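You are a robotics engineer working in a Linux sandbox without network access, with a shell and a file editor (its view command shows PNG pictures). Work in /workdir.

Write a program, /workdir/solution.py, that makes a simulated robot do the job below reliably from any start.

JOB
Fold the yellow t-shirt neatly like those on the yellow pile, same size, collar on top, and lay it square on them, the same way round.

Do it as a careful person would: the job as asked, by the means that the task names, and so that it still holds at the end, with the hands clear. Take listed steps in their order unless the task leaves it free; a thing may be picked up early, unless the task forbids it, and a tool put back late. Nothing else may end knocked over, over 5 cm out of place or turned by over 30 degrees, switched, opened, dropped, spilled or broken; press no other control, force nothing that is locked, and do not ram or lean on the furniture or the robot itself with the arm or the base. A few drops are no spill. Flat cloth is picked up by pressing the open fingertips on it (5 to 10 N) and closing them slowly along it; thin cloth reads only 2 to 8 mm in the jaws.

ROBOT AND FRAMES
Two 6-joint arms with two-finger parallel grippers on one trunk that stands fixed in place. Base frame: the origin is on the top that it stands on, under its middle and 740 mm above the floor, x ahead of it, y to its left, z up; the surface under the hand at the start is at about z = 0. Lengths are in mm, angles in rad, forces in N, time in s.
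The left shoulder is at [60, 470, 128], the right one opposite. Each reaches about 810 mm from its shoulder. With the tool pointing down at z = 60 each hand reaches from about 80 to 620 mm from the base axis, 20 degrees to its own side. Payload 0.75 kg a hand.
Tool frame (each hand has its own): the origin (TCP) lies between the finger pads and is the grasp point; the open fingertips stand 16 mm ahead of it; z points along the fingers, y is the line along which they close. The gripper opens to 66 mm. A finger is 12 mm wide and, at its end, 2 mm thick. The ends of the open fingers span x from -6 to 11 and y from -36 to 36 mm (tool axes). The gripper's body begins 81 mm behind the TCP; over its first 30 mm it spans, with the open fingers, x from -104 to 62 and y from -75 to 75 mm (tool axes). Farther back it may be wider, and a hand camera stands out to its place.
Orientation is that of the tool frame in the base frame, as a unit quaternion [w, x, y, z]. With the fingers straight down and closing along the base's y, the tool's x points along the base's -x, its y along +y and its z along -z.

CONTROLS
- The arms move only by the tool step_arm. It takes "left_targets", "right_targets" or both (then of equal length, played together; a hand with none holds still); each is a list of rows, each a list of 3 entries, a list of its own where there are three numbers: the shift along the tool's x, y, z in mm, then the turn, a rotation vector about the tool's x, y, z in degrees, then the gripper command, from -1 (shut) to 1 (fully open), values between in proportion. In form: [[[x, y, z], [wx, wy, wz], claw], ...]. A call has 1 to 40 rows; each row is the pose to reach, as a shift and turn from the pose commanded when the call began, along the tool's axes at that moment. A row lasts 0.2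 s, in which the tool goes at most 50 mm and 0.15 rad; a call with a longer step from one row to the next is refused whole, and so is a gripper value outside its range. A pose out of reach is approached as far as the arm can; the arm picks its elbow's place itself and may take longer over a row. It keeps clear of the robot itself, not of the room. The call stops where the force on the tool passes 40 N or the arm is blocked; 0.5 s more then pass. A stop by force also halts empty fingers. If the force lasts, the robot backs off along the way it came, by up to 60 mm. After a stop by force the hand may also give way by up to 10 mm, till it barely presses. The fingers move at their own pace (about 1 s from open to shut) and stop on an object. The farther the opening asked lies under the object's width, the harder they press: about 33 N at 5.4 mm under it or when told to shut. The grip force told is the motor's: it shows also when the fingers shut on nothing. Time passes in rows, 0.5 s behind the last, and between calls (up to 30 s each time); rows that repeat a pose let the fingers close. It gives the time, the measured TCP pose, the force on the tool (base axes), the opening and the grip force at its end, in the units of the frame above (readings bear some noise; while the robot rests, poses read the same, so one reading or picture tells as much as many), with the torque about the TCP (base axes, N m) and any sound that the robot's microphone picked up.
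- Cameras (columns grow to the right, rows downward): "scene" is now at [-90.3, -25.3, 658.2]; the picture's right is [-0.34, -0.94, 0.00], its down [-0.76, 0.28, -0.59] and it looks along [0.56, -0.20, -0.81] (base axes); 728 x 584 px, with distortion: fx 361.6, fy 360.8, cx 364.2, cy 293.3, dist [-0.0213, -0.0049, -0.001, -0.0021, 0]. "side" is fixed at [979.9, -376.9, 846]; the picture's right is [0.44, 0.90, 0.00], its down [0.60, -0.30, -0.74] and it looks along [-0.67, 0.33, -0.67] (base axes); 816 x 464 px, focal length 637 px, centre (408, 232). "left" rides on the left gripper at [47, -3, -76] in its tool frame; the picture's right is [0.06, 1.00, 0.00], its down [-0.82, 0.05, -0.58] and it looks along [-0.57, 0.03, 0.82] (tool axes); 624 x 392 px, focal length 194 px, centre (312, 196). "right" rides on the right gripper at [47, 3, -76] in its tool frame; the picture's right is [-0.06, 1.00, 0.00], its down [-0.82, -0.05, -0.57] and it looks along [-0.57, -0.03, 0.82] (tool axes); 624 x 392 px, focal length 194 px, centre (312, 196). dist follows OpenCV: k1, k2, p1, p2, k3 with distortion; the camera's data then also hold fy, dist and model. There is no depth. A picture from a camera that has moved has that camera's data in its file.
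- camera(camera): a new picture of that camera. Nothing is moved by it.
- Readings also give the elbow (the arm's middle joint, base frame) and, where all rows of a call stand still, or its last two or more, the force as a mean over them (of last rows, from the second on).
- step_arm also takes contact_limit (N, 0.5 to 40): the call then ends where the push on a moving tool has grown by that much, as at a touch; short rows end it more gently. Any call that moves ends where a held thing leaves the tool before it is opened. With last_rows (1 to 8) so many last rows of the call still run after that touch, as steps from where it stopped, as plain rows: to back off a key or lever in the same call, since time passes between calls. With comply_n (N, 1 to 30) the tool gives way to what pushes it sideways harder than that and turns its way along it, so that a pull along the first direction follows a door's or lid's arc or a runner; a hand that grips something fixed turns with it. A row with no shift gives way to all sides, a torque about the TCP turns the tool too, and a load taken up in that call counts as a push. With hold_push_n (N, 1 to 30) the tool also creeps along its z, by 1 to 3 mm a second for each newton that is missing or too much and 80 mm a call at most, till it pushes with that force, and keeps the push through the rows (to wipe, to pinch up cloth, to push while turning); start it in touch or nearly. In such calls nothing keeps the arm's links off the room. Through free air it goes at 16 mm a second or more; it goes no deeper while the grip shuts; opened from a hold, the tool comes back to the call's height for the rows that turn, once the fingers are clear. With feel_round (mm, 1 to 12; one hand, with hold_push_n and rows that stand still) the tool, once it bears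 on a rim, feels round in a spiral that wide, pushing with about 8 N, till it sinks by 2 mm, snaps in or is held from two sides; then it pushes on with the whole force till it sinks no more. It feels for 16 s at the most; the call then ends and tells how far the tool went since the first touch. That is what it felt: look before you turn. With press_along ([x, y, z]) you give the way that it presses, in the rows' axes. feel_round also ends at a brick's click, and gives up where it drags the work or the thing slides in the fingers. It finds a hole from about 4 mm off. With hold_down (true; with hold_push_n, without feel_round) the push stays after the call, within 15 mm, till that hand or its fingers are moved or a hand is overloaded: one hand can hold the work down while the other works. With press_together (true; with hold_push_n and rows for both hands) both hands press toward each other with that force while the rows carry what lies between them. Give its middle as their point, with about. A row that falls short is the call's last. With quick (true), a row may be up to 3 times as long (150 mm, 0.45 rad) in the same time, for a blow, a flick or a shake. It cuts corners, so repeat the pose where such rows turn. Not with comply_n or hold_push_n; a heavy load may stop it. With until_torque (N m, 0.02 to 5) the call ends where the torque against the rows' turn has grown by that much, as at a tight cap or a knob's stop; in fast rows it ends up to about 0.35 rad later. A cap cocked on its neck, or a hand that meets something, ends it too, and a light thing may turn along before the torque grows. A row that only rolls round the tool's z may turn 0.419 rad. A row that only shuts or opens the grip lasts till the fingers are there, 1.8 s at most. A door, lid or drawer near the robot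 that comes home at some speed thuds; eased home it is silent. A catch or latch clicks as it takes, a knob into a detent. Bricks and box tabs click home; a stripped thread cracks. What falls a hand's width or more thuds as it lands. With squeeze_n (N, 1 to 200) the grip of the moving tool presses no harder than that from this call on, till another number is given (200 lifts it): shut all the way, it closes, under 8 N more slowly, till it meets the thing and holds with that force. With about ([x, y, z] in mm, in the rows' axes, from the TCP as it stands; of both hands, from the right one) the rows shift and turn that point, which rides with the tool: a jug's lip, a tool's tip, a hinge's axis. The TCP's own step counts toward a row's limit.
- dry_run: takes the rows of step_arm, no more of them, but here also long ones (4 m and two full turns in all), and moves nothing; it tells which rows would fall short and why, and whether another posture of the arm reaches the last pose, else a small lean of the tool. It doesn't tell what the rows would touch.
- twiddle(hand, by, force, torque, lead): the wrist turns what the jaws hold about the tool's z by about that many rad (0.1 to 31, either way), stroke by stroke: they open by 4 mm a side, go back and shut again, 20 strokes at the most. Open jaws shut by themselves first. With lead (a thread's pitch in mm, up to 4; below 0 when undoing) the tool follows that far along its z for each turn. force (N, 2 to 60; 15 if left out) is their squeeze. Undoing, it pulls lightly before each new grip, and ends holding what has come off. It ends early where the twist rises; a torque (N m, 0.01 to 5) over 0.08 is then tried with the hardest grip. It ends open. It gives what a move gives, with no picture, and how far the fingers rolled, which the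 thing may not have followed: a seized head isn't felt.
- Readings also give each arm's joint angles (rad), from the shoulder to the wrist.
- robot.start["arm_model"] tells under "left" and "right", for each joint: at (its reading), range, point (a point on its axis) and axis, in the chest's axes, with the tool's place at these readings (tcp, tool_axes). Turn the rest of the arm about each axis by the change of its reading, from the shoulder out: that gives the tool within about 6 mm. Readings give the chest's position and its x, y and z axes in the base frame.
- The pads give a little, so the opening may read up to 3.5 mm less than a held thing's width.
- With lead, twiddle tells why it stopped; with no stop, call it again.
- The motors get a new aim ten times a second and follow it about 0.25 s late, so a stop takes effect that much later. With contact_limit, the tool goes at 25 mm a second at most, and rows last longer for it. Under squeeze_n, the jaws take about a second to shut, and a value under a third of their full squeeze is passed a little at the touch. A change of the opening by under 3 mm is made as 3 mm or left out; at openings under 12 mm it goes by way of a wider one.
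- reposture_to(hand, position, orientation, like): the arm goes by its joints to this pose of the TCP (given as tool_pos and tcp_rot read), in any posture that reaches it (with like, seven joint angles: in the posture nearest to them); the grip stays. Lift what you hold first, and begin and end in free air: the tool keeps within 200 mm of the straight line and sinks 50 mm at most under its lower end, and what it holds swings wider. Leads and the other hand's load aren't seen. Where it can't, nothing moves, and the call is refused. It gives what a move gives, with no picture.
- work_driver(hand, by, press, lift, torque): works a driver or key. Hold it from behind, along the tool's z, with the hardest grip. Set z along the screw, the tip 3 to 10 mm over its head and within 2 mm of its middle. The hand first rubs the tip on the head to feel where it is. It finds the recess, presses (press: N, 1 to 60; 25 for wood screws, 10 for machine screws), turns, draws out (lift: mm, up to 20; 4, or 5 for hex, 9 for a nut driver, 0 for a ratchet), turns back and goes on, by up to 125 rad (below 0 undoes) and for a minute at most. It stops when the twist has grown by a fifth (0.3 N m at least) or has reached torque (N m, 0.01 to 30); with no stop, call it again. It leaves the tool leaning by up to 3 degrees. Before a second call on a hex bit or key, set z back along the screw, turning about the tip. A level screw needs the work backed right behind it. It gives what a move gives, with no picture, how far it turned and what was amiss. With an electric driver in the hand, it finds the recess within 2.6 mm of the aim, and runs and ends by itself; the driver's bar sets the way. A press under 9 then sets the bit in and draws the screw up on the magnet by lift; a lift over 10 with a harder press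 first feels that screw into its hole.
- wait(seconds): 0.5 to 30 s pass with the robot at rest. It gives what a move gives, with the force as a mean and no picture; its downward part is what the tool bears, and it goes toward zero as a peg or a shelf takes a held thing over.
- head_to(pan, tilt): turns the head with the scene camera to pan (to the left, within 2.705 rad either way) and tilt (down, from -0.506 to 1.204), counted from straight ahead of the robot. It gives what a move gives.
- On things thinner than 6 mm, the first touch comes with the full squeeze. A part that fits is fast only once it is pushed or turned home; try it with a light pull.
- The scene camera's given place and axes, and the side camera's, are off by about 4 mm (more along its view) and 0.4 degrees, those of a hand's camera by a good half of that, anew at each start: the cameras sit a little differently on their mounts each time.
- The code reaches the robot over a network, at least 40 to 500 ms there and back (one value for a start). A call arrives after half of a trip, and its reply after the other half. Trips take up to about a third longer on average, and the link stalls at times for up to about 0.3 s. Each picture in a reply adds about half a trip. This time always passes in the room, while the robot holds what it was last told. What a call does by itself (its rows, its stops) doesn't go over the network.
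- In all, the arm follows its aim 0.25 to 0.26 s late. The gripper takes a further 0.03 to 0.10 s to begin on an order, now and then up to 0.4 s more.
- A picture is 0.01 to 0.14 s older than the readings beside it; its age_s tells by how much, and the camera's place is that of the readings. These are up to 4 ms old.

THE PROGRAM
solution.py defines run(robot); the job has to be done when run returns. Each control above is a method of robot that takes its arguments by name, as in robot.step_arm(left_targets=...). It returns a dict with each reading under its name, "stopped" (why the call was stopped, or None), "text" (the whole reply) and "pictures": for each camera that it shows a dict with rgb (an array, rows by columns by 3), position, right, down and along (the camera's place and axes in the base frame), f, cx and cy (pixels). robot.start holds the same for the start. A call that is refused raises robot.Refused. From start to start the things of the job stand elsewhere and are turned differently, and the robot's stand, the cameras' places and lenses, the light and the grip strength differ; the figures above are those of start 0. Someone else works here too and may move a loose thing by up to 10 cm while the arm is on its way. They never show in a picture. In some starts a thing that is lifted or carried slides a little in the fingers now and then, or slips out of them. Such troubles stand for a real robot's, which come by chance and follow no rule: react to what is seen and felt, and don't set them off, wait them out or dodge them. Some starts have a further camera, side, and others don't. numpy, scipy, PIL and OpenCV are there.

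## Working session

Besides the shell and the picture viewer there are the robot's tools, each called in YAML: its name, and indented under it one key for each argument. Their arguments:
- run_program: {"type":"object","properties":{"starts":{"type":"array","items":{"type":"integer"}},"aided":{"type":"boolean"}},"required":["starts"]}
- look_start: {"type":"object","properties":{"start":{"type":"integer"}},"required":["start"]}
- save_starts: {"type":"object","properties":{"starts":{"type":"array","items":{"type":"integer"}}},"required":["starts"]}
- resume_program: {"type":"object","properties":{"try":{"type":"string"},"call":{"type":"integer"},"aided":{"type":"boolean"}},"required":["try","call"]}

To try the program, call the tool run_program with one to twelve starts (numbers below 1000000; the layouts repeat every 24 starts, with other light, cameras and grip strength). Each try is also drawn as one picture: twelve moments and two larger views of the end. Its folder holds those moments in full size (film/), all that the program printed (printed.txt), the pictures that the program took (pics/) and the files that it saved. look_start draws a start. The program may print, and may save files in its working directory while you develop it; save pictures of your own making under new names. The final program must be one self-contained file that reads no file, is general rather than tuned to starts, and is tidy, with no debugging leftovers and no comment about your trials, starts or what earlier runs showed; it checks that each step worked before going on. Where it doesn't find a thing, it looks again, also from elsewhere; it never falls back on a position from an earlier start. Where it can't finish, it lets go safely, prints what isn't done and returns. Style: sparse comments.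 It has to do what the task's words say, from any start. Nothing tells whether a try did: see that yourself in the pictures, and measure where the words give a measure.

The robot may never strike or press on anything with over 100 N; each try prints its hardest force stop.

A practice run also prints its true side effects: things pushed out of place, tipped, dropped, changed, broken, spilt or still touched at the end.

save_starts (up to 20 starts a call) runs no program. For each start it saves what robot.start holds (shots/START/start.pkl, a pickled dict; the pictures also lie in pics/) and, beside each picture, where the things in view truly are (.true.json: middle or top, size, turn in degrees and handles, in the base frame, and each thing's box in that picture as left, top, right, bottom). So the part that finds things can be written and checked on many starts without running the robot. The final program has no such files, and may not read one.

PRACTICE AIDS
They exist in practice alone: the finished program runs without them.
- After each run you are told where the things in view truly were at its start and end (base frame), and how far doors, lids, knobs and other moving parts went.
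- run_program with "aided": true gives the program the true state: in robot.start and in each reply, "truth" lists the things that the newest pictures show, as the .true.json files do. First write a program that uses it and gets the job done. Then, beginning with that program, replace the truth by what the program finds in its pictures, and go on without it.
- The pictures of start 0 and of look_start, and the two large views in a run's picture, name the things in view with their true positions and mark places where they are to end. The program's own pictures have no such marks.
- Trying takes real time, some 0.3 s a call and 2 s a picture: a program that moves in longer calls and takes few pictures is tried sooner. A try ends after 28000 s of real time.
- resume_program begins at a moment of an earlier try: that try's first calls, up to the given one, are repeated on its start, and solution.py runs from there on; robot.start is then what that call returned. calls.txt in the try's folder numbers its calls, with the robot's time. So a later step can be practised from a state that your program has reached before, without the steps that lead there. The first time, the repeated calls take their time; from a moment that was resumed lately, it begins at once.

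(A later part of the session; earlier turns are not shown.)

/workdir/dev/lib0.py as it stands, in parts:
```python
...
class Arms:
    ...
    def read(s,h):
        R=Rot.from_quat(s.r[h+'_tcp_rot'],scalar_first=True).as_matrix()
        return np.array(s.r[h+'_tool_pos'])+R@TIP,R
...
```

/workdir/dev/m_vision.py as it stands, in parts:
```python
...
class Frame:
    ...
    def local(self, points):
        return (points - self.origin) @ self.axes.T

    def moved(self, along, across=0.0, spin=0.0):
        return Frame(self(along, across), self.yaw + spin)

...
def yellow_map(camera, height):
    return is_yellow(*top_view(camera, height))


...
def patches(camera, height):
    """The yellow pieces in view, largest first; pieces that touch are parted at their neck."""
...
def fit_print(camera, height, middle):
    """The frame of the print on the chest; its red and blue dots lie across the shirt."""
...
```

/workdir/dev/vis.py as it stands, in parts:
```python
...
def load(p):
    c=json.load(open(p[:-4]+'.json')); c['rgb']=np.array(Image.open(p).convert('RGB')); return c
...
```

```bash
cd /workdir; cat dev/m_vision.py; cat dev/ab.py; ls runs | tail -30; ls runs/057_start12 runs/057_start12/pics
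```

```text
CELL = 2.0
DOTS_SLANT = 2.3
PILE_PRINT = 39.0
LOOSEST = np.array([30.0, 30.0, 25.0, 12.0, 12.0, 12.0])
GRID = np.stack(np.meshgrid(np.arange(-40, 760, CELL), np.arange(-900, 900, CELL), indexing='ij'), -1)

# Half the outline of a flat t-shirt: distance from the hem, distance from the middle line.
HALF_OUTLINE = np.array([[0, 0], [0, 165], [264, 166], [252, 204], [342, 257], [391, 171], [424, 95], [434, 68],
                         [447, 55], [435, 30], [432, 0]], float)


class Frame:
    """A place and a heading on the table."""

    def __init__(self, origin, yaw):
        self.origin, self.yaw = np.array(origin, float), float(yaw)
        self.axes = np.array([unit(yaw), unit(yaw + 90)])

    def __call__(self, along, across=0.0):
        return self.origin + np.array([along, across]) @ self.axes

    def local(self, points):
        return (points - self.origin) @ self.axes.T

    def moved(self, along, across=0.0, spin=0.0):
        return Frame(self(along, across), self.yaw + spin)

    def toward(self, other, part):
        return Frame(self.origin + part * (other.origin - self.origin), self.yaw + part * (other.yaw - self.yaw))


def project(camera, points):
    rays = points - np.asarray(camera['position'])
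    depth = np.maximum(rays @ np.asarray(camera['along']), 1.0)
    x, y = rays @ np.asarray(camera['right']) / depth, rays @ np.asarray(camera['down']) / depth
    k1, k2, p1, p2, k3 = camera.get('dist', np.zeros(5))
    r = np.minimum(x * x + y * y, 3.0)
    gain = 1 + k1 * r + k2 * r ** 2 + k3 * r ** 3
    x, y = x * gain + 2 * p1 * x * y + p2 * (r + 2 * x * x), y * gain + p1 * (r + 2 * y * y) + 2 * p2 * x * y
    return np.stack([camera['cx'] + camera['f'] * x, camera['cy'] + camera.get('fy', camera['f']) * y], -1) - 0.5


def top_view(camera, height):
    """Red, green and blue of the grid's cells, laid at this height."""
    pixels = project(camera, np.dstack([GRID, np.full(GRID.shape[:2], height)])).astype(np.float32)
    smooth = cv2.GaussianBlur(np.asarray(camera['rgb'], np.float32), (0, 0), 0.6)
    return cv2.split(cv2.remap(smooth, pixels, None, cv2.INTER_LINEAR))


def is_yellow(red, green, blue):
    return ndimage.binary_opening(np.minimum(red, green) - blue > 0.32 * (red + 8))


def yellow_map(camera, height):
    return is_yellow(*top_view(camera, height))


def edge_distance(cells):
    """A function that tells how far points lie outside these cells."""
    outside = ndimage.distance_transform_edt(~cells) - ndimage.distance_transform_edt(cells) + cells - 0.5
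    return lambda points: CELL * ndimage.map_coordinates(outside, ((points - GRID[0, 0]) / CELL).T, order=1,
                                                         mode='nearest')


class Patch:
    """One piece of yellow cloth as seen from above."""

    def __init__(self, cells):
        self.cells = ndimage.binary_fill_holes(cells)
        self.points = GRID[self.cells]
        self.area = len(self.points) * CELL ** 2
        self.middle = self.points.mean(0)
        self.edge = GRID[self.cells & ~ndimage.binary_erosion(self.cells)]
        holes, count = ndimage.label(ndimage.binary_fill_holes(self.cells & ~cells))
        motif = max((GRID[holes == k + 1] for k in range(count)), key=len, default=[])
        self.motif = motif.mean(0) if len(motif) * CELL ** 2 > 3000 else None

    def box(self, yaw, spread=25):
        """The tightest rectangle turned about like yaw: its centred frame and its length and width."""
        best = None
        for angle in yaw + np.arange(-spread, spread + 0.1, 0.5):
            frame = Frame(self.middle, angle)
            low, high = np.percentile(frame.local(self.points[::3]), [2, 98], axis=0)
            if best is None or np.prod(high - low) < best[0]:
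                best = np.prod(high - low), Frame(frame(*(low + high) / 2), angle), (high - low) / 0.96
        return best[1:]


def patches(camera, height):
    """The yellow pieces in view, largest first; pieces that touch are parted at their neck."""
    cells = yellow_map(camera, height)
    parts, count = ndimage.label(ndimage.binary_fill_holes(cells))
    found = []
    for k in np.flatnonzero(np.bincount(parts.ravel())[1:] * CELL ** 2 > 15000) + 1:
        depth = ndimage.distance_transform_edt(parts == k) * CELL
        cores, count = ndimage.label(depth > 65)
        if count > 1:
            owner = cores[tuple(ndimage.distance_transform_edt(cores == 0, return_indices=True)[1])]
            found += [Patch(cells & (parts == k) & (owner == j + 1)) for j in range(count)]
        else:
            found.append(Patch(cells & (parts == k)))
    return sorted(found, key=lambda patch: -patch.area)


def outline_points():
    half = np.concatenate([np.linspace(a, b, int(np.linalg.norm(b - a) / 8) + 1, endpoint=False)
                           for a, b in zip(HALF_OUTLINE, HALF_OUTLINE[1:])])
    return np.vstack([half, half * [1, -1]])


def fit_shirt(patch):
    """The frame at the middle of the hem, and the share of the outline that matches a flat shirt."""
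    def misfit(pose):
        return distance(pose[:2] + model @ Frame(pose[:2], pose[2]).axes)

    model, distance = outline_points(), edge_distance(patch.cells)
    guesses = [Frame(patch.middle, yaw).moved(-230) for yaw in (-30, 0, 30)]
    fits = [optimize.least_squares(misfit, [*guess.origin, guess.yaw], loss='soft_l1', f_scale=3.0,
                                   x_scale=[4, 4, 1], max_nfev=40) for guess in guesses]
    best = min(fits, key=lambda fit: fit.cost)
    return Frame(best.x[:2], (best.x[2] + 180) % 360 - 180), float(np.mean(np.abs(best.fun) < 10))


def fit_folded(patch, yaw):
    """The frame at the middle of the cross fold, from that fold's edge and the print on the chest."""
    box, _ = patch.box(yaw)
    frame = Frame(patch.motif, box.yaw if abs(box.yaw - yaw) < 15 else yaw)
    for _ in range(2):
        edge = frame.local(patch.edge)
        edge = edge[(edge[:, 0] < -40) & (edge[:, 1] > max(-140, edge[:, 1].min() + 35))
                    & (edge[:, 1] < min(140, edge[:, 1].max() - 35))]
        if len(edge) < 30:
            raise Trouble('the cross fold does not show')
        slope, offset = np.polyfit(edge[:, 1], edge[:, 0], 1)
        frame = frame.moved(0, 0, -np.degrees(np.arctan(slope)))
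    return frame.moved(offset)


def fit_print(camera, height, middle):
    """The frame of the print on the chest; its red and blue dots lie across the shirt."""
    near = np.linalg.norm(GRID - middle, axis=2) < 46
    red, green, blue = (channel[near] + 8 for channel in top_view(camera, height))
    dots = []
    for score in (red + 0.5 * blue - 1.5 * green) / red, (blue - np.maximum(red, green)) / blue:
        close = np.linalg.norm(GRID[near] - GRID[near][score.argmax()], axis=1) < 14
        dots.append(np.average(GRID[near][close], 0, np.maximum(score[close] - 0.5 * score.max(), 1e-9)))
    return Frame(middle, heading((dots[0] - dots[1]) @ [[0, -1], [1, 0]]) - DOTS_SLANT)


def edge_rays(camera):
    """Lines of sight from a hand camera to the cloth's edges, but for those against fingers and arms."""
    red, green, blue = cv2.split(cv2.GaussianBlur(np.asarray(camera['rgb'], np.float32), (0, 0), 0.8))
    cloth = is_yellow(red, green, blue)
    bright = ndimage.minimum_filter(red, 7) > 0.55 * ndimage.maximum_filter(red, 7)
    rows, columns = np.nonzero(cloth & ~ndimage.binary_erosion(cloth, border_value=1) & bright)
    x, y = (columns + 0.5 - camera['cx']) / camera['f'], (rows + 0.5 - camera['cy']) / camera['f']
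    rays = np.outer(x, camera['right']) + np.outer(y, camera['down']) + camera['along']
    rays /= np.linalg.norm(rays, axis=1, keepdims=True)
    return rays[((np.abs(x) < 0.24 + 0.3 * y) | (y < 0.15 * np.abs(x) - 0.3)) & (rays[:, 2] < -0.4)]


def locate_hand(camera, tip, rot, distance):
    """The pose in which the hand's camera sees the flat shirt's edges where the scene camera does."""
    def misfit(error):
        change = Rotation.from_rotvec(error[3:], degrees=True)
        eye, lines = tip + error[:3] + change.apply(camera['position'] - tip), change.apply(rays)
        spots = eye[:2] + lines[:, :2] * (3 - eye[2]) / np.minimum(lines[:, 2:], -0.05)
        return (distance(spots) - 0.5) * -rays[:, 2]

    rays, error = edge_rays(camera), np.zeros(6)
    if len(rays) < 250:
        return None
    rays = rays[np.abs(misfit(error)) < 45]
    for scale in (12, 4, 1.5):
        error = optimize.least_squares(lambda guess: np.r_[misfit(guess), 0.3 * guess], error, loss='cauchy',
                                       f_scale=scale, bounds=(-LOOSEST, LOOSEST), max_nfev=30).x
    if np.sum(np.abs(misfit(error)) < 2.5) < max(250, 0.7 * len(rays)):
        return None
    return tip + error[:3], Rotation.from_rotvec(error[3:], degrees=True).as_matrix() @ rot


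def fit_offsets(sightings):
    """Joint offsets and the scene camera's error that turn each (hand, read pose) into its seen pose."""
    def split(values):
        return dict(zip(SIDE, values[2:].reshape(2, 9) * ([1.5] * 3 + [3.0] * 6))), at(6 * values[:2], 0)

    def misfit(values):
        arms, scene = split(values)
        errors = [values]
        for hand, read, (seen_tip, seen_rot) in sightings:
            tip, rot = bent(hand, *read, arms[hand][:6])
            errors += [(tip + rot @ arms[hand][6:] + scene - seen_tip) / 2, (tip - read[0]) / 12,
                       Rotation.from_matrix(rot.T @ seen_rot).as_rotvec(degrees=True) / 0.5]
        return np.concatenate(errors)

    arms, scene = split(optimize.least_squares(misfit, np.zeros(20), loss='soft_l1', f_scale=1.5).x)
    return {hand: values[:6] for hand, values in arms.items()}, scene


def area_near(cells, place, radius):
    return np.sum(np.linalg.norm(GRID[cells] - place, axis=1) < radius) * CELL ** 2


def cloth_moved(before, now, near):
    """Whether yellow shows round this place where there was none; arms can only hide it."""
    known = ndimage.binary_dilation(ndimage.binary_fill_holes(yellow_map(before, 10)), iterations=3)
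    return area_near(yellow_map(now, 10) & ~known, near, 330) > 700


def pile_moved(before, now, pile):
    """Whether the pile's near left corner, which a shirt hanging at its right leaves in view, has changed."""
    changed = ndimage.binary_opening(yellow_map(before, PILE_PRINT) ^ yellow_map(now, PILE_PRINT))
    return area_near(changed, pile(-95, 62), 55) > 600
# ab.py RUN.. : from-above picture at the end, with the pile's outline from the picture before
import sys,glob,pickle
exec(open('m_motion.py').read()+open('m_vision.py').read())
import vis
ims=[]
for d in sorted(sum([glob.glob(f'../runs/{a}*') for a in sys.argv[1:]],[])):
    C=[vis.load(p) for p in sorted(glob.glob(d+'/pics/*left.png'))[1:]]; C=[c for c in C if 335<c['position'][2]<385]; a,b=C[0],C[-1]
    p=min([p for p in patches(a,39) if p.motif is not None],key=lambda p:np.linalg.norm(p.motif-a['position'][:2])); F=fit_print(a,39,p.motif).moved(44)
    g=np.arange(150,-150,-1/1.5); U,W=np.meshgrid(g,g,indexing='ij'); XY=F.origin+np.dstack([U,W])@F.axes
    im=cv2.remap(b['rgb'],project(b,np.dstack([XY,np.full(U.shape,54.)])).astype(np.float32),None,cv2.INTER_CUBIC); k=lambda u,v:(int((150-v)*1.5),int((150-u)*1.5))
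    for m,col in (0,(255,0,255)),(25,(0,200,255)),(-25,(0,200,255)): cv2.rectangle(im,k(114.5+m,94.5+m),k(-114.5-m,-94.5-m),col,1)
    cv2.putText(im,d[8:],(5,14),0,.5,(255,0,255),2); ims.append(im)
vis.sheet(ims,4,'/workdir/tmp/b.png')
050_start59
051_start59
052_start59
053_start59
054_start59
055_start59
056_start72
056_start73
056_start74
056_start75
056_start76
056_start77
056_start78
056_start79
056_start80
056_start81
056_start82
056_start83
057_start12
057_start13
057_start14
057_start15
057_start16
057_start17
057_start18
057_start19
057_start20
057_start21
057_start22
057_start23
runs/057_start12:
calls.txt
film
film.png
pics
printed.txt
solution.py

runs/057_start12/pics:
000_left.json
000_left.png
000_right.json
000_right.png
000_scene.json
000_scene.png
000_side.json
000_side.png
003_scene.json
003_scene.png
005_left.json
005_left.png
007_right.json
007_right.png
009_left.json
009_left.png
010_right.json
010_right.png
013_left.json
013_left.png
014_right.json
014_right.png
017_scene.json
017_scene.png
018_scene.json
018_scene.png
020_scene.json
020_scene.png
038_scene.json
038_scene.png
039_scene.json
039_scene.png
041_scene.json
041_scene.png
058_scene.json
058_scene.png
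059_scene.json
059_scene.png
061_scene.json
061_scene.png
077_scene.json
077_scene.png
078_scene.json
078_scene.png
080_scene.json
080_scene.png
085_scene.json
085_scene.png
087_left.json
087_left.png
089_scene.json
089_scene.png
093_scene.json
093_scene.png
108_scene.json
108_scene.png
123_scene.json
123_scene.png
125_scene.json
125_scene.png
130_scene.json
130_scene.png
132_left.json
132_left.png
134_scene.json
134_scene.png
137_scene.json
137_scene.png
152_scene.json
152_scene.png
154_scene.json
154_scene.png
168_left.json
168_left.png
175_left.json
175_left.png
```

```bash
cd /workdir; cat dev/m_motion.py; cat dev/mk.sh dev/fin.sh dev/h4.py dev/h5.py dev/dbg.py; cd dev; python3 ab.py 057
```

```text
"""Folds the yellow t-shirt like those on the yellow pile and lays it square on them."""
import contextlib
import re

import cv2
import numpy as np
from scipy import ndimage, optimize
from scipy.spatial.transform import Rotation

SIDE = {'left': 1, 'right': -1}
DOWN = np.diag([-1.0, 1.0, -1.0])
TIP = 16.0
UPPER_ARM, FOREARM, HAND = 305.94, 300.0, 216.0
REACH, WRIST_BEND = 570.0, 119.0


class Trouble(Exception):
    """A step did not work."""


def unit(degrees):
    return np.array([np.cos(np.radians(degrees)), np.sin(np.radians(degrees))])


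def heading(vector):
    return float(np.degrees(np.arctan2(vector[1], vector[0])))


def at(xy, z):
    return np.array([xy[0], xy[1], z], float)


def turn(axis, degrees):
    return Rotation.from_rotvec(np.asarray(axis) / np.linalg.norm(axis) * degrees, degrees=True).as_matrix()


def facing(yaw=0.0, pitch=0.0, roll=0.0):
    """Fingers down, then tips swung ahead by pitch and left by roll, all turned by yaw."""
    return Rotation.from_euler('ZXY', [yaw, roll, -pitch], degrees=True).as_matrix() @ DOWN


def shoulder(hand):
    return np.array([60.0, 470.0 * SIDE[hand], 128.0])


def wrist(hand, tip, rot):
    return tip - HAND * rot[:, 2] - shoulder(hand)


def arm_angles(arm):
    """Waist, shoulder and elbow angles for a wrist at this offset from the shoulder."""
    elbow = np.arccos(np.clip((arm @ arm - UPPER_ARM ** 2 - FOREARM ** 2) / (2 * UPPER_ARM * FOREARM), -1, 1))
    inner = np.arctan2(FOREARM * np.sin(elbow), UPPER_ARM + FOREARM * np.cos(elbow))
    return np.array([np.arctan2(arm[1], arm[0]), np.arctan2(np.hypot(*arm[:2]), arm[2]) - inner, elbow])


def forearm(angles):
    upper = Rotation.from_euler('ZY', angles[:2]).as_matrix()
    lower = Rotation.from_euler('ZY', [angles[0], angles[1] + angles[2]]).as_matrix()
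    return UPPER_ARM * upper[:, 2] + FOREARM * lower[:, 2], lower


def bent(hand, tip, rot, degrees):
    """The pose after the six joints have turned further by so much."""
    angles = arm_angles(wrist(hand, tip, rot))
    angles = np.r_[angles, Rotation.from_matrix(forearm(angles)[1].T @ rot).as_euler('ZYZ')] + np.radians(degrees)
    arm, lower = forearm(angles[:3])
    rot = lower @ Rotation.from_euler('ZYZ', angles[3:]).as_matrix()
    return shoulder(hand) + arm + HAND * rot[:, 2], rot


def leaned(hand, tip, rot):
    """The orientation nearest to rot in which arm and wrist reach tip."""
    for _ in range(60):
        arm = wrist(hand, tip, rot)
        along = forearm(arm_angles(arm))[1][:, 2]
        over = np.linalg.norm(arm) - REACH
        if over > 0:
            rot = turn(np.cross(rot[:, 2], arm), min(1.2, 0.3 * over + 0.03)) @ rot
        elif along @ rot[:, 2] < np.cos(np.radians(WRIST_BEND)):
            rot = turn(np.cross(rot[:, 2], along), 0.5) @ rot
        else:
            break
    return rot


class Arms:
    """Moves the fingertips through base-frame waypoints (tip, orientation, opening)."""

    def __init__(self, robot):
        self.robot = robot
        self.reply = robot.start
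        self.aim, self.sent, self.sense = {}, {}, {}
        self.offsets = {hand: np.zeros(6) for hand in SIDE}
        for hand in SIDE:
            self.adopt(hand, self.opening(hand))

    def adopt(self, hand, opening):
        self.sent[hand] = self.reading(hand)
        self.aim[hand] = (*self.pose(hand), opening)
        self.sense[hand] = np.zeros(3)

    def correct(self, hand, offsets):
        self.aim[hand] = (*bent(hand, *self.aim[hand][:2], offsets - self.offsets[hand]), self.aim[hand][2])
        self.offsets[hand] = offsets

    def reading(self, hand):
        rot = Rotation.from_quat(np.roll(self.reply[hand + '_tcp_rot'], -1)).as_matrix()
        return np.array(self.reply[hand + '_tool_pos']) + TIP * rot[:, 2], rot

    def pose(self, hand):
        return bent(hand, *self.reading(hand), self.offsets[hand])

    def tip(self, hand):
        return self.pose(hand)[0]

    def push(self, hand):
        return self.reply[hand + '_contact_force'][2]

    def force(self, hand):
        return np.linalg.norm(self.reply[hand + '_contact_force'])

    def opening(self, hand):
        return self.reply[hand + '_opening']

    def picture(self, hand):
        camera = self.robot.camera(camera=hand)['pictures'][hand]
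        (read_tip, read_rot), (tip, rot) = self.reading(hand), self.pose(hand)
        change = rot @ read_rot.T
        return {**camera, 'position': tip + change @ (camera['position'] - read_tip),
                **{axis: change @ camera[axis] for axis in ('right', 'down', 'along')}}

    def lead(self, hand, tip, rot):
        """The pose to command so that the soft joints, which trail their motion, come to this one."""
        arm = wrist(hand, tip, rot)
        angles = arm_angles(arm)
        change = angles - arm_angles(wrist(hand, *self.aim[hand][:2]))
        sense = self.sense[hand] = np.clip(self.sense[hand] + np.clip(change / 0.012, -1, 1), -1, 1)
        load = (np.hypot(*arm[:2]) / 550) ** 2
        ahead = sense * [0.2, 0.45 + 0.7 * load, 0.45] - [0, 0.15 + 0.7 * load, 0]
        return bent(hand, tip, rot, np.r_[ahead, 0, 0, 0] - self.offsets[hand])

    def sample(self, ways, speed, rows):
        path, legs = {hand: [] for hand in ways}, []
        here = {hand: self.aim[hand] for hand in ways}
        for leg, points in enumerate(zip(*ways.values())):
            there = {hand: [old if new is None else new for old, new in zip(here[hand], point)]
                     for hand, point in zip(ways, points)}
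            spin = {hand: Rotation.from_matrix(here[hand][1].T @ there[hand][1]).as_rotvec() for hand in ways}
            count = max(rows, *(int(np.ceil(max(np.linalg.norm(there[hand][0] - here[hand][0]) / (0.2 * speed),
                                                np.linalg.norm(spin[hand]) / 0.125))) for hand in ways))
            for hand in ways:
                (tip0, rot0, gap0), (tip1, _, gap1) = here[hand], there[hand]
                for part in np.arange(1, count + 1) / count:
                    tip = tip0 + part * (tip1 - tip0)
                    rot = rot0 @ Rotation.from_rotvec(part * spin[hand]).as_matrix()
                    path[hand].append((tip, leaned(hand, tip, rot), gap0 + part * (gap1 - gap0)))
            here = there
            legs += [leg] * count
        return path, legs

    def move(self, ways, speed=150.0, rows=1, resume=True):
        """None in a waypoint keeps that entry; each leg takes at least so many rows."""
        path, legs = self.sample(ways, speed, rows)
        for first in range(0, len(legs), 40):
            why = self.play({hand: [self.row(hand, aim, start) for aim in path[hand][first:first + 40]]
                             for hand, start in list(self.sent.items()) if hand in ways})
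            if not why:
                continue
            for hand in SIDE if self.reply['stopped'] else ways:
                self.adopt(hand, self.aim[hand][2])
            # Joint friction reads as force, so a stop in free air gets one slower try.
            row = re.search(r'row (\d+).*force', why)
            if not (resume and row and all(self.tip(hand)[2] > 45 for hand in ways)):
                raise Trouble(f'a move ended early ({why})')
            leg = legs[min(first + int(row[1]), len(legs)) - 1]
            return self.move({hand: way[leg:] for hand, way in ways.items()}, speed / 3, rows, False)

    def row(self, hand, aim, start):
        tip0, rot0 = start
        tip, rot = self.sent[hand] = self.lead(hand, *aim[:2])
        self.aim[hand] = aim
        return [(rot0.T @ (tip - tip0 - TIP * (rot - rot0)[:, 2])).tolist(),
                Rotation.from_matrix(rot0.T @ rot).as_rotvec(degrees=True).tolist(),
                float(np.clip(aim[2] / 33 - 1, -1, 1))]

    def play(self, targets):
        """Runs the rows and tells why they ended early, if they did."""
        steps = np.concatenate([np.diff([[[0] * 3] * 2] + [row[:2] for row in rows], axis=0)
                                for rows in targets.values()])
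        options = {'quick': True} if (np.linalg.norm(steps, axis=2) > [49.5, 8.5]).any() else {}
        try:
            self.reply = self.robot.step_arm(**{hand + '_targets': rows for hand, rows in targets.items()}, **options)
        except self.robot.Refused as refusal:
            return str(refusal)
        return self.reply['stopped'] or next((key for key in self.reply if 'out of reach' in key), None)
cd /workdir; cat dev/m_motion.py dev/m_vision.py dev/m_task.py dev/dbg.py dev/$1.py > solution.py; python3 -m py_compile solution.py
cd /workdir; cat dev/m_motion.py dev/m_vision.py dev/m_task.py | grep -v '#D$' > solution.py; python3 -m py_compile solution.py; awk 'length>120{print "long",NR}' solution.py; grep -n "log(\|truth\|open(" solution.py; wc -l solution.py
def run(robot):
    J=resumed(robot,([0.7,-0.2,0.3,-1.7,0.,-1.3],[0.4,0.4,-0.1,-2.4,0.2,-1.1],[-5.2,-2.2])); J.head=HEAD_POSES[0]
    CAMS.update(fold_side=['scene','side'],pinch=['scene'])
    J.fold_side(1,FIRST_SIDE)
POINTS=[(-75, 135, 5), (-140, 168, 10), (-100, 135, 15), (-55, 100, 20), (-10, 68, 25), (30, 48, 25), (62, 12, 20)]
def run(robot):
    J=resumed(robot,([0.7,-0.2,0.3,-1.7,0.,-1.3],[0.4,0.4,-0.1,-2.4,0.2,-1.1],[-5.2,-2.2])); J.head=HEAD_POSES[0]
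    CAMS.update(fold_side=['left','right'])
    line=Frame((295.6,-65),71.3).moved(0,91); side=1; points=POINTS
    def grips(frame, tilt=0.0):
        return {'left': (frame(164), facing(frame.yaw, -18, -side * tilt)),'right': (frame(28), facing(frame.yaw, 22, -side * tilt))}
    def path(*points): return [(line.moved(0, side * out), height, tilt) for out, height, tilt in points]
    for h in SIDE: assume(J,h,*[(at(grips(f,t)[h][0],z),leaned(h,at(grips(f,t)[h][0],z),grips(f,t)[h][1]),0) for f,z,t in path(*FIRST_SIDE[:2])])
    for point in points[2:]: J.carry(grips, path(point), 100)
    end, low, tilt = points[-1]
    J.carry(grips, path((end, low + 2, tilt)), gap=28)
    J.carry(grips, path((70, low + 22, 18), (70, 80, 10)), gap=28)
    J.park(); J.pile=Frame((322,431),8); J.measure(1)


import time, json, sys
T0=time.time(); LOG=open('log.txt','w'); HOV=open('hover.txt','w'); CAMS={}
np.set_printoptions(precision=1,suppress=True)
def log(*a): print(*a,file=LOG,flush=True)
Frame.__repr__=lambda s:f'<{s.origin} {s.yaw:.1f}>'
_play=Arms.play
def play(s,hands):
    f=sys._getframe(2)
    while f.f_code.co_name in ('carry','move'): f=f.f_back
    tag=f.f_code.co_name
    try: why=_play(s,hands)
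    finally:
        r=s.reply
        log(f"{tag} t{r['t']:.1f} w{time.time()-T0:.0f}",*[f"| {h[0]} {s.aim[h][0].round().astype(int)} e{(s.tip(h)-s.aim[h][0]).round().astype(int)} F{np.round(r[h+'_contact_force']).astype(int)} op {r[h+'_opening']} {r[h+'_gripper_force']:.0f}" for h in hands],r['stopped'] or '')
        extra=[l for l in r['text'].split('\n') if not l.startswith(('t:','left_','right_','chest','head','truth')) and 'allow a turn' not in l]
        if extra: log('   ',extra)
        for t in r.get('truth',[]):
            if t['name']=='yellow t-shirt':
                q=np.array(t['own_corners']+[t['neck'],[*t['centre'][:2],t['top_z']]]).astype(int)
                if np.abs(q-getattr(s,'lastq',0)).max()>2: log('      T',q.tolist(),t['centre'][2]); s.lastq=q
    for c in CAMS.get(tag,()):
        try: s.robot.camera(camera=c)
        except s.robot.Refused: pass
    if why: log('WHY',why)
    return why
Arms.play=play
_picture=Job.picture
def picture(s,*a,**k):
    c=_picture(s,*a,**k); s.n=getattr(s,'n',0)+1
    import pickle; pickle.dump((sys._getframe(1).f_code.co_name,c,{h:s.arms.pose(h)+(s.arms.opening(h),) for h in SIDE}),open(f'view{s.n:02d}.pkl','wb'))
    return c
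Job.picture=picture
def resumed(robot,cal=None):
    if 'left_tool_pos' not in robot.start: robot.start=robot.wait(seconds=0.5)
    J=Job(robot); A=J.arms
    if cal: J.camera_shift[:2]=-np.array(cal[2]); A.correct('left',np.array(cal[0])); A.correct('right',np.array(cal[1]))
    for h,k in SIDE.items():
        p=np.array([290,300.*k,290])
        if np.linalg.norm(A.tip(h)-p)<25:
            A.aim[h]=(p,facing(),A.aim[h][2]); A.sense[h]=np.array([0,0,-1.]); A.sent[h]=A.lead(h,p,facing())
    return J
_ti=Trouble.__init__
def ti(s,*a): log('TROUBLE',*a); _ti(s,*a)
Trouble.__init__=ti
def prof(s,p,us):
    L=s.local(p.points); return [(u,int(L[abs(L[:,0]-u)<8,1].min(initial=0)),int(L[abs(L[:,0]-u)<8,1].max(initial=0))) for u in us],'u',[(v,int(L[abs(L[:,1]-v)<8,0].min(initial=999)),int(L[abs(L[:,1]-v)<8,0].max(initial=0))) for v in (-70,0,70)]
def side(robot):
    try: robot.camera(camera='side')
    except robot.Refused: pass
def final(J):
    c=J.picture(); side(J.robot); p=min(patches(c,PILE_TOP+18),key=lambda p:np.linalg.norm(p.middle-J.pile.origin)); b,sz=p.box(J.pile.yaw)
    log('FINAL',J.pile.local(b.origin),b.yaw-J.pile.yaw,sz,None if p.motif is None else J.pile.local(p.motif),prof(J.pile,p,(-90,0,80)))
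def survey(J,F,z,name,low=True):
    import pickle
    A=J.arms; V=[]
    for du,dv in ((0,0),(-10,-45),(40,0),(-10,45)):
        rot=facing(F.yaw,-25); tip=at(F(du-15,dv),z+200)-rot@HAND_CAMERA
        A.move({'left':([(tip+[0,0,50],rot,66)] if not V else [])+[(tip,rot,66)]}); V.append(A.picture('left'))
    pickle.dump((F.origin,F.yaw,z,V),open(f'sv_{name}.pkl','wb'))

def assume(J,hand,prev,last):
    A=J.arms; A.aim[hand]=prev
    for aim in A.sample({hand:[last]},100,1)[0][hand]: A.row(hand,aim,A.sent[hand])

def peek(J):
    c=J.picture(); side(J.robot)
    for p in patches(c,63):
        if p.motif is not None and np.linalg.norm(p.motif-J.pile.origin)<130:
            f=fit_print(c,63,p.motif); log('peek',J.pile.local(f.origin),round(f.yaw-J.pile.yaw,1))
```

View /workdir/tmp/b.png

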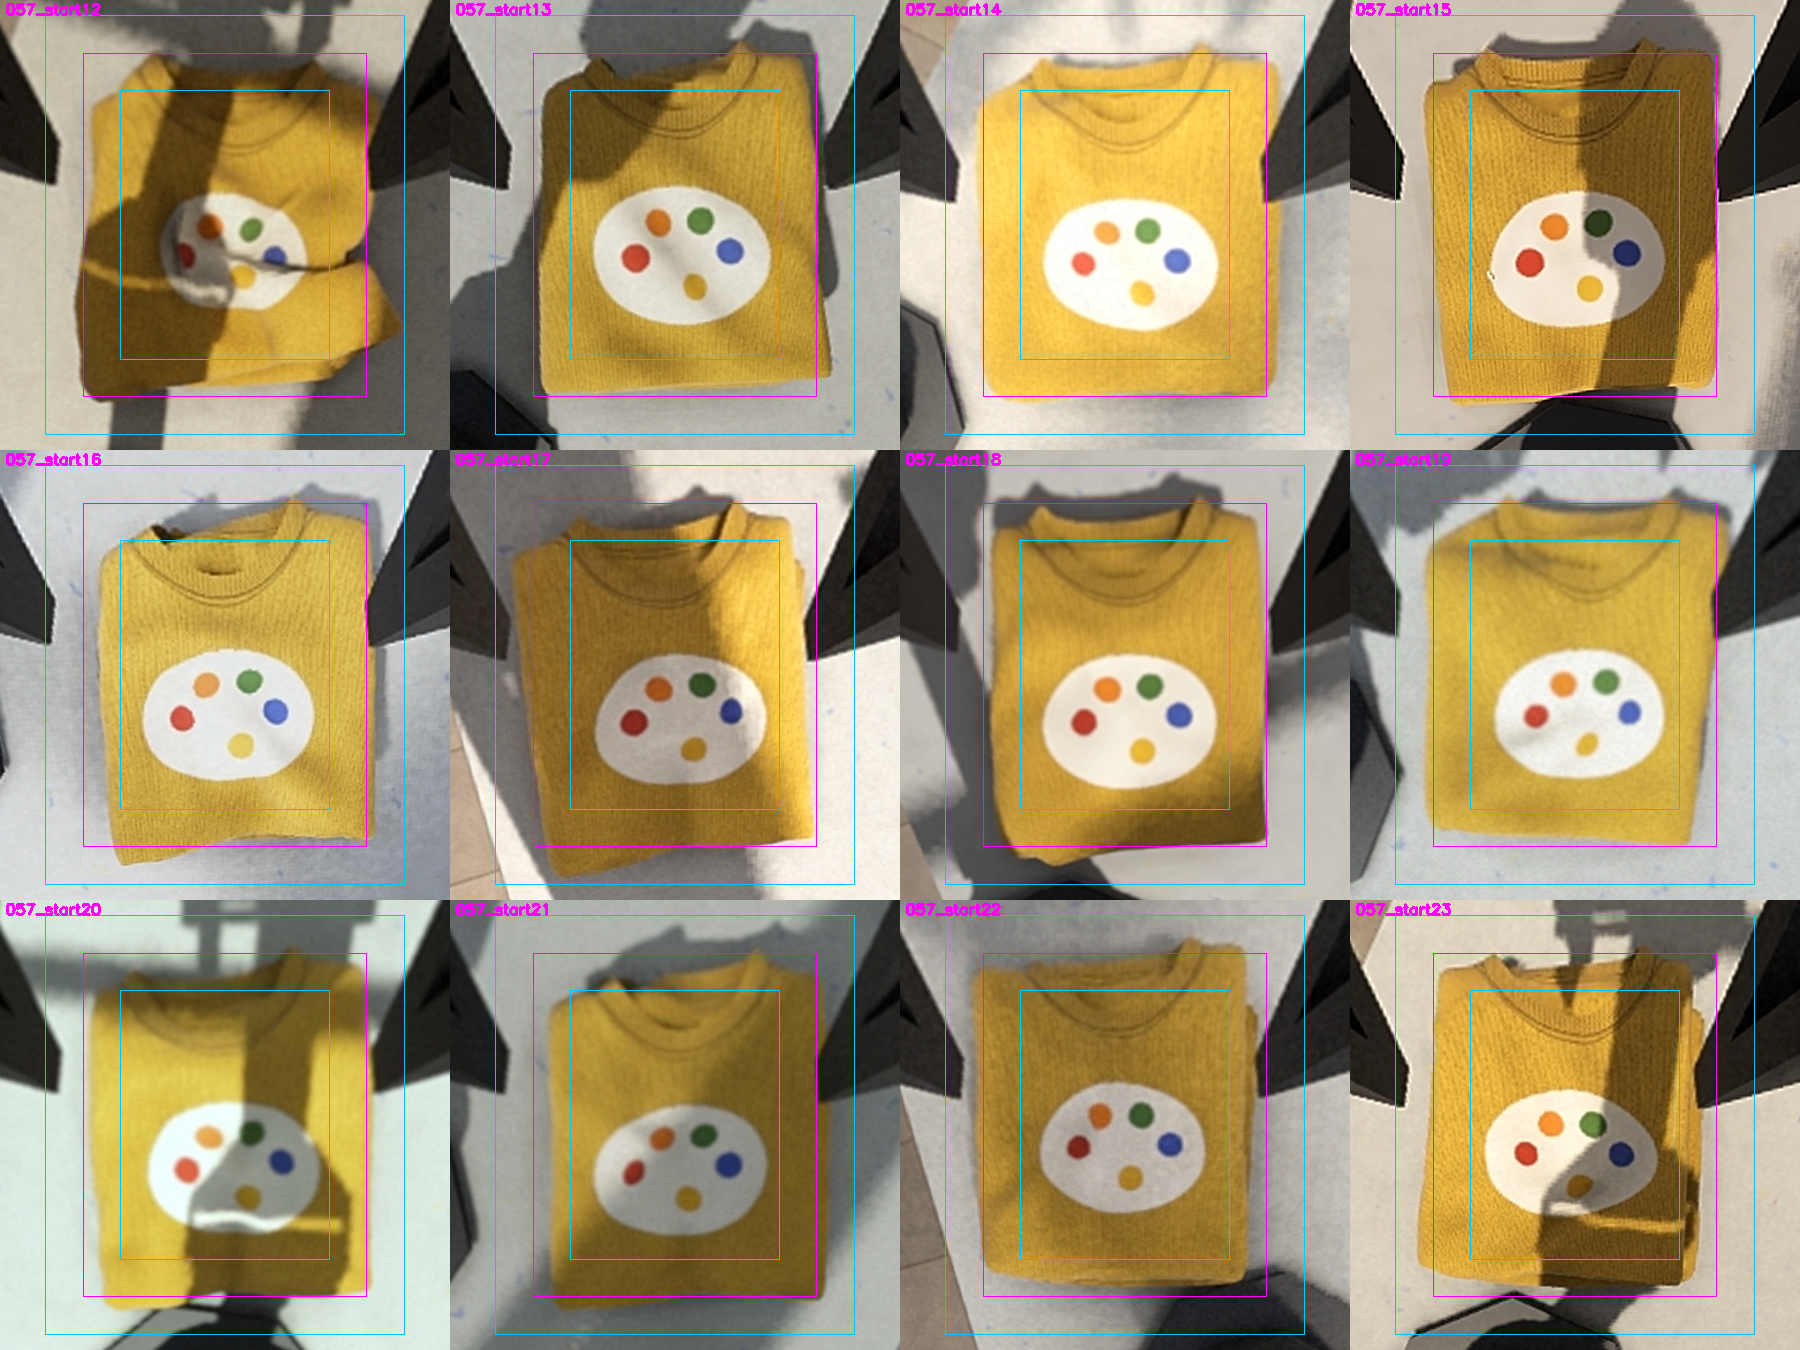

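```bash
cd /workdir/dev
cat > nc.py <<'E'
import sys,glob
exec(open('m_motion.py').read()+open('m_vision.py').read())
import vis
for d in sorted(sum([glob.glob(f'../runs/{a}*') for a in sys.argv[1:]],[])):
    C=[vis.load(p) for p in sorted(glob.glob(d+'/pics/*left.png'))[1:]]; C=[c for c in C if 335<c['position'][2]<385]
    if len(C)<2: continue
    a,b=C[0],C[-1]
    try:
        p=min([p for p in patches(a,39) if p.motif is not None],key=lambda p:np.linalg.norm(p.motif-a['position'][:2])); F=fit_print(a,39,p.motif).moved(44)
        q=min([p for p in patches(b,55) if p.motif is not None],key=lambda p:np.linalg.norm(p.motif-F.origin))
    except ValueError: print(d,'none'); continue
    def pa(c,h,p):
        cells=yellow_map(c,h); holes,n=ndimage.label(ndimage.binary_fill_holes(p.cells&~cells)); return np.bincount(holes.ravel())[1:].max()*4
    box,size=q.box(F.yaw)
    out=(np.abs(box.local(q.edge))-size/2).max(0)
    print(d[8:],'size',size.round(),'out',out.round(),'fill %.2f'%(q.area/np.prod(size)),'print',pa(a,39,p),pa(b,55,q),'%.2f'%(pa(b,55,q)/pa(a,39,p)))
E
python3 nc.py 041 042 043 049 056 057
```

```text
041_start0 size [219. 186.] out [10.  4.] fill 1.00 print 8612 8876 1.03
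041_start1 size [215. 205.] out [9. 4.] fill 0.98 print 8412 9120 1.08
041_start11 size [218. 191.] out [8. 5.] fill 1.00 print 8260 8560 1.04
041_start29 size [219. 190.] out [9. 6.] fill 0.98 print 8224 8932 1.09
041_start3 size [223. 197.] out [9. 7.] fill 1.00 print 8612 8916 1.04
041_start4 size [219. 194.] out [9. 4.] fill 1.01 print 8516 8504 1.00
041_start7 size [200. 275.] out [12. 20.] fill 0.85 print 8156 8156 1.00
041_start8 size [223. 192.] out [10.  8.] fill 0.99 print 8328 8468 1.02
042_start24 size [214. 176.] out [6. 3.] fill 1.01 print 8312 8584 1.03
042_start25 size [210. 173.] out [7. 5.] fill 1.00 print 8452 8424 1.00
042_start26 size [214. 185.] out [10.  5.] fill 1.00 print 8588 8420 0.98
042_start27 size [206. 178.] out [8. 5.] fill 1.00 print 8228 9020 1.10
042_start28 size [215. 180.] out [9. 6.] fill 0.99 print 8612 9160 1.06
042_start30 size [216. 190.] out [8. 6.] fill 0.99 print 8588 9224 1.07
042_start31 size [207. 174.] out [7. 7.] fill 1.00 print 8220 8088 0.98
042_start32 size [215. 182.] out [9. 5.] fill 1.00 print 8420 8548 1.02
042_start33 size [215. 174.] out [7. 5.] fill 1.00 print 8184 8700 1.06
042_start34 size [212. 184.] out [8. 4.] fill 1.00 print 8616 8892 1.03
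042_start35 size [207. 169.] out [8. 4.] fill 1.00 print 8056 8560 1.06
042_start5 size [213. 173.] out [9. 3.] fill 1.00 print 8272 8772 1.06
043_start24 size [217. 179.] out [8. 4.] fill 1.00 print 8320 8280 1.00
043_start25 size [211. 194.] out [9. 6.] fill 0.99 print 8484 8660 1.02
043_start26 size [220. 176.] out [8. 3.] fill 1.00 print 8568 9428 1.10
043_start27 size [210. 193.] out [8. 5.] fill 0.99 print 8268 8384 1.01
043_start28 size [217. 186.] out [8. 9.] fill 1.00 print 8596 8880 1.03
043_start29 size [221. 176.] out [10.  5.] fill 0.99 print 8228 8736 1.06
043_start30 size [221. 192.] out [11.  6.] fill 0.99 print 8552 9088 1.06
043_start32 size [219. 196.] out [8. 6.] fill 1.00 print 8432 8608 1.02
043_start33 size [213. 170.] out [12.  5.] fill 1.00 print 8164 8364 1.02
043_start34 size [222. 179.] out [10.  2.] fill 1.00 print 8648 8916 1.03
043_start35 size [209. 181.] out [6. 6.] fill 1.00 print 8044 8368 1.04
043_start7 size [221. 183.] out [8. 4.] fill 1.00 print 8192 8560 1.04
049_start48 size [214. 182.] out [9. 5.] fill 1.00 print 8536 8604 1.01
049_start49 size [216. 186.] out [7. 4.] fill 1.00 print 8528 7904 0.93
049_start50 size [215. 195.] out [9. 7.] fill 0.99 print 8628 8216 0.95
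049_start51 size [215. 184.] out [8. 6.] fill 1.00 print 8360 8320 1.00
049_start52 size [214. 172.] out [8. 4.] fill 1.00 print 8188 8224 1.00
049_start53 size [212. 192.] out [7. 6.] fill 1.00 print 8176 8288 1.01
049_start54 size [217. 182.] out [11.  5.] fill 1.00 print 8304 8424 1.01
049_start55 size [212. 181.] out [9. 5.] fill 1.00 print 8212 8000 0.97
049_start56 size [218. 183.] out [8. 3.] fill 1.00 print 8208 8800 1.07
049_start57 size [213. 210.] out [8. 4.] fill 0.99 print 8516 8496 1.00
049_start58 size [215. 190.] out [7. 4.] fill 1.00 print 8596 8372 0.97
056_start72 size [215. 179.] out [10.  6.] fill 1.01 print 8356 8344 1.00
056_start73 size [215. 186.] out [11.  3.] fill 0.98 print 8356 8356 1.00
056_start74 size [213. 192.] out [10.  6.] fill 0.99 print 8524 8324 0.98
056_start75 size [214. 178.] out [8. 3.] fill 1.00 print 8364 7948 0.95
056_start76 size [215. 176.] out [8. 5.] fill 1.00 print 8736 8976 1.03
056_start77 size [211. 176.] out [9. 5.] fill 1.00 print 8356 9020 1.08
056_start78 size [219. 188.] out [11.  5.] fill 0.99 print 8240 8496 1.03
056_start79 size [215. 188.] out [5. 6.] fill 1.00 print 8496 8604 1.01
056_start80 size [210. 182.] out [6. 9.] fill 0.99 print 7964 7896 0.99
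056_start81 size [217. 191.] out [13.  2.] fill 1.00 print 8560 8956 1.05
056_start82 size [216. 194.] out [5. 4.] fill 1.00 print 8792 8236 0.94
056_start83 size [208. 172.] out [9. 6.] fill 1.00 print 8120 8036 0.99
057_start12 size [209. 191.] out [10. 17.] fill 0.98 print 8400 6212 0.74
057_start13 size [213. 183.] out [12.  4.] fill 1.00 print 8456 8816 1.04
057_start14 size [218. 193.] out [10.  3.] fill 1.00 print 8652 8360 0.97
057_start15 size [223. 185.] out [8. 3.] fill 1.00 print 8392 8588 1.02
057_start16 size [213. 176.] out [11.  3.] fill 1.00 print 8588 8344 0.97
057_start17 size [218. 181.] out [9. 6.] fill 1.00 print 8520 8248 0.97
057_start18 size [220. 176.] out [8. 3.] fill 1.00 print 8348 8548 1.02
057_start19 size [216. 185.] out [9. 6.] fill 0.99 print 8356 8128 0.97
057_start20 size [215. 182.] out [13.  6.] fill 1.00 print 8628 8396 0.97
057_start21 size [215. 179.] out [11.  3.] fill 1.00 print 8440 8352 0.99
057_start22 size [213. 179.] out [11.  6.] fill 1.00 print 8216 7868 0.96
057_start23 size [210. 179.] out [9. 7.] fill 1.00 print 8144 7700 0.95
```

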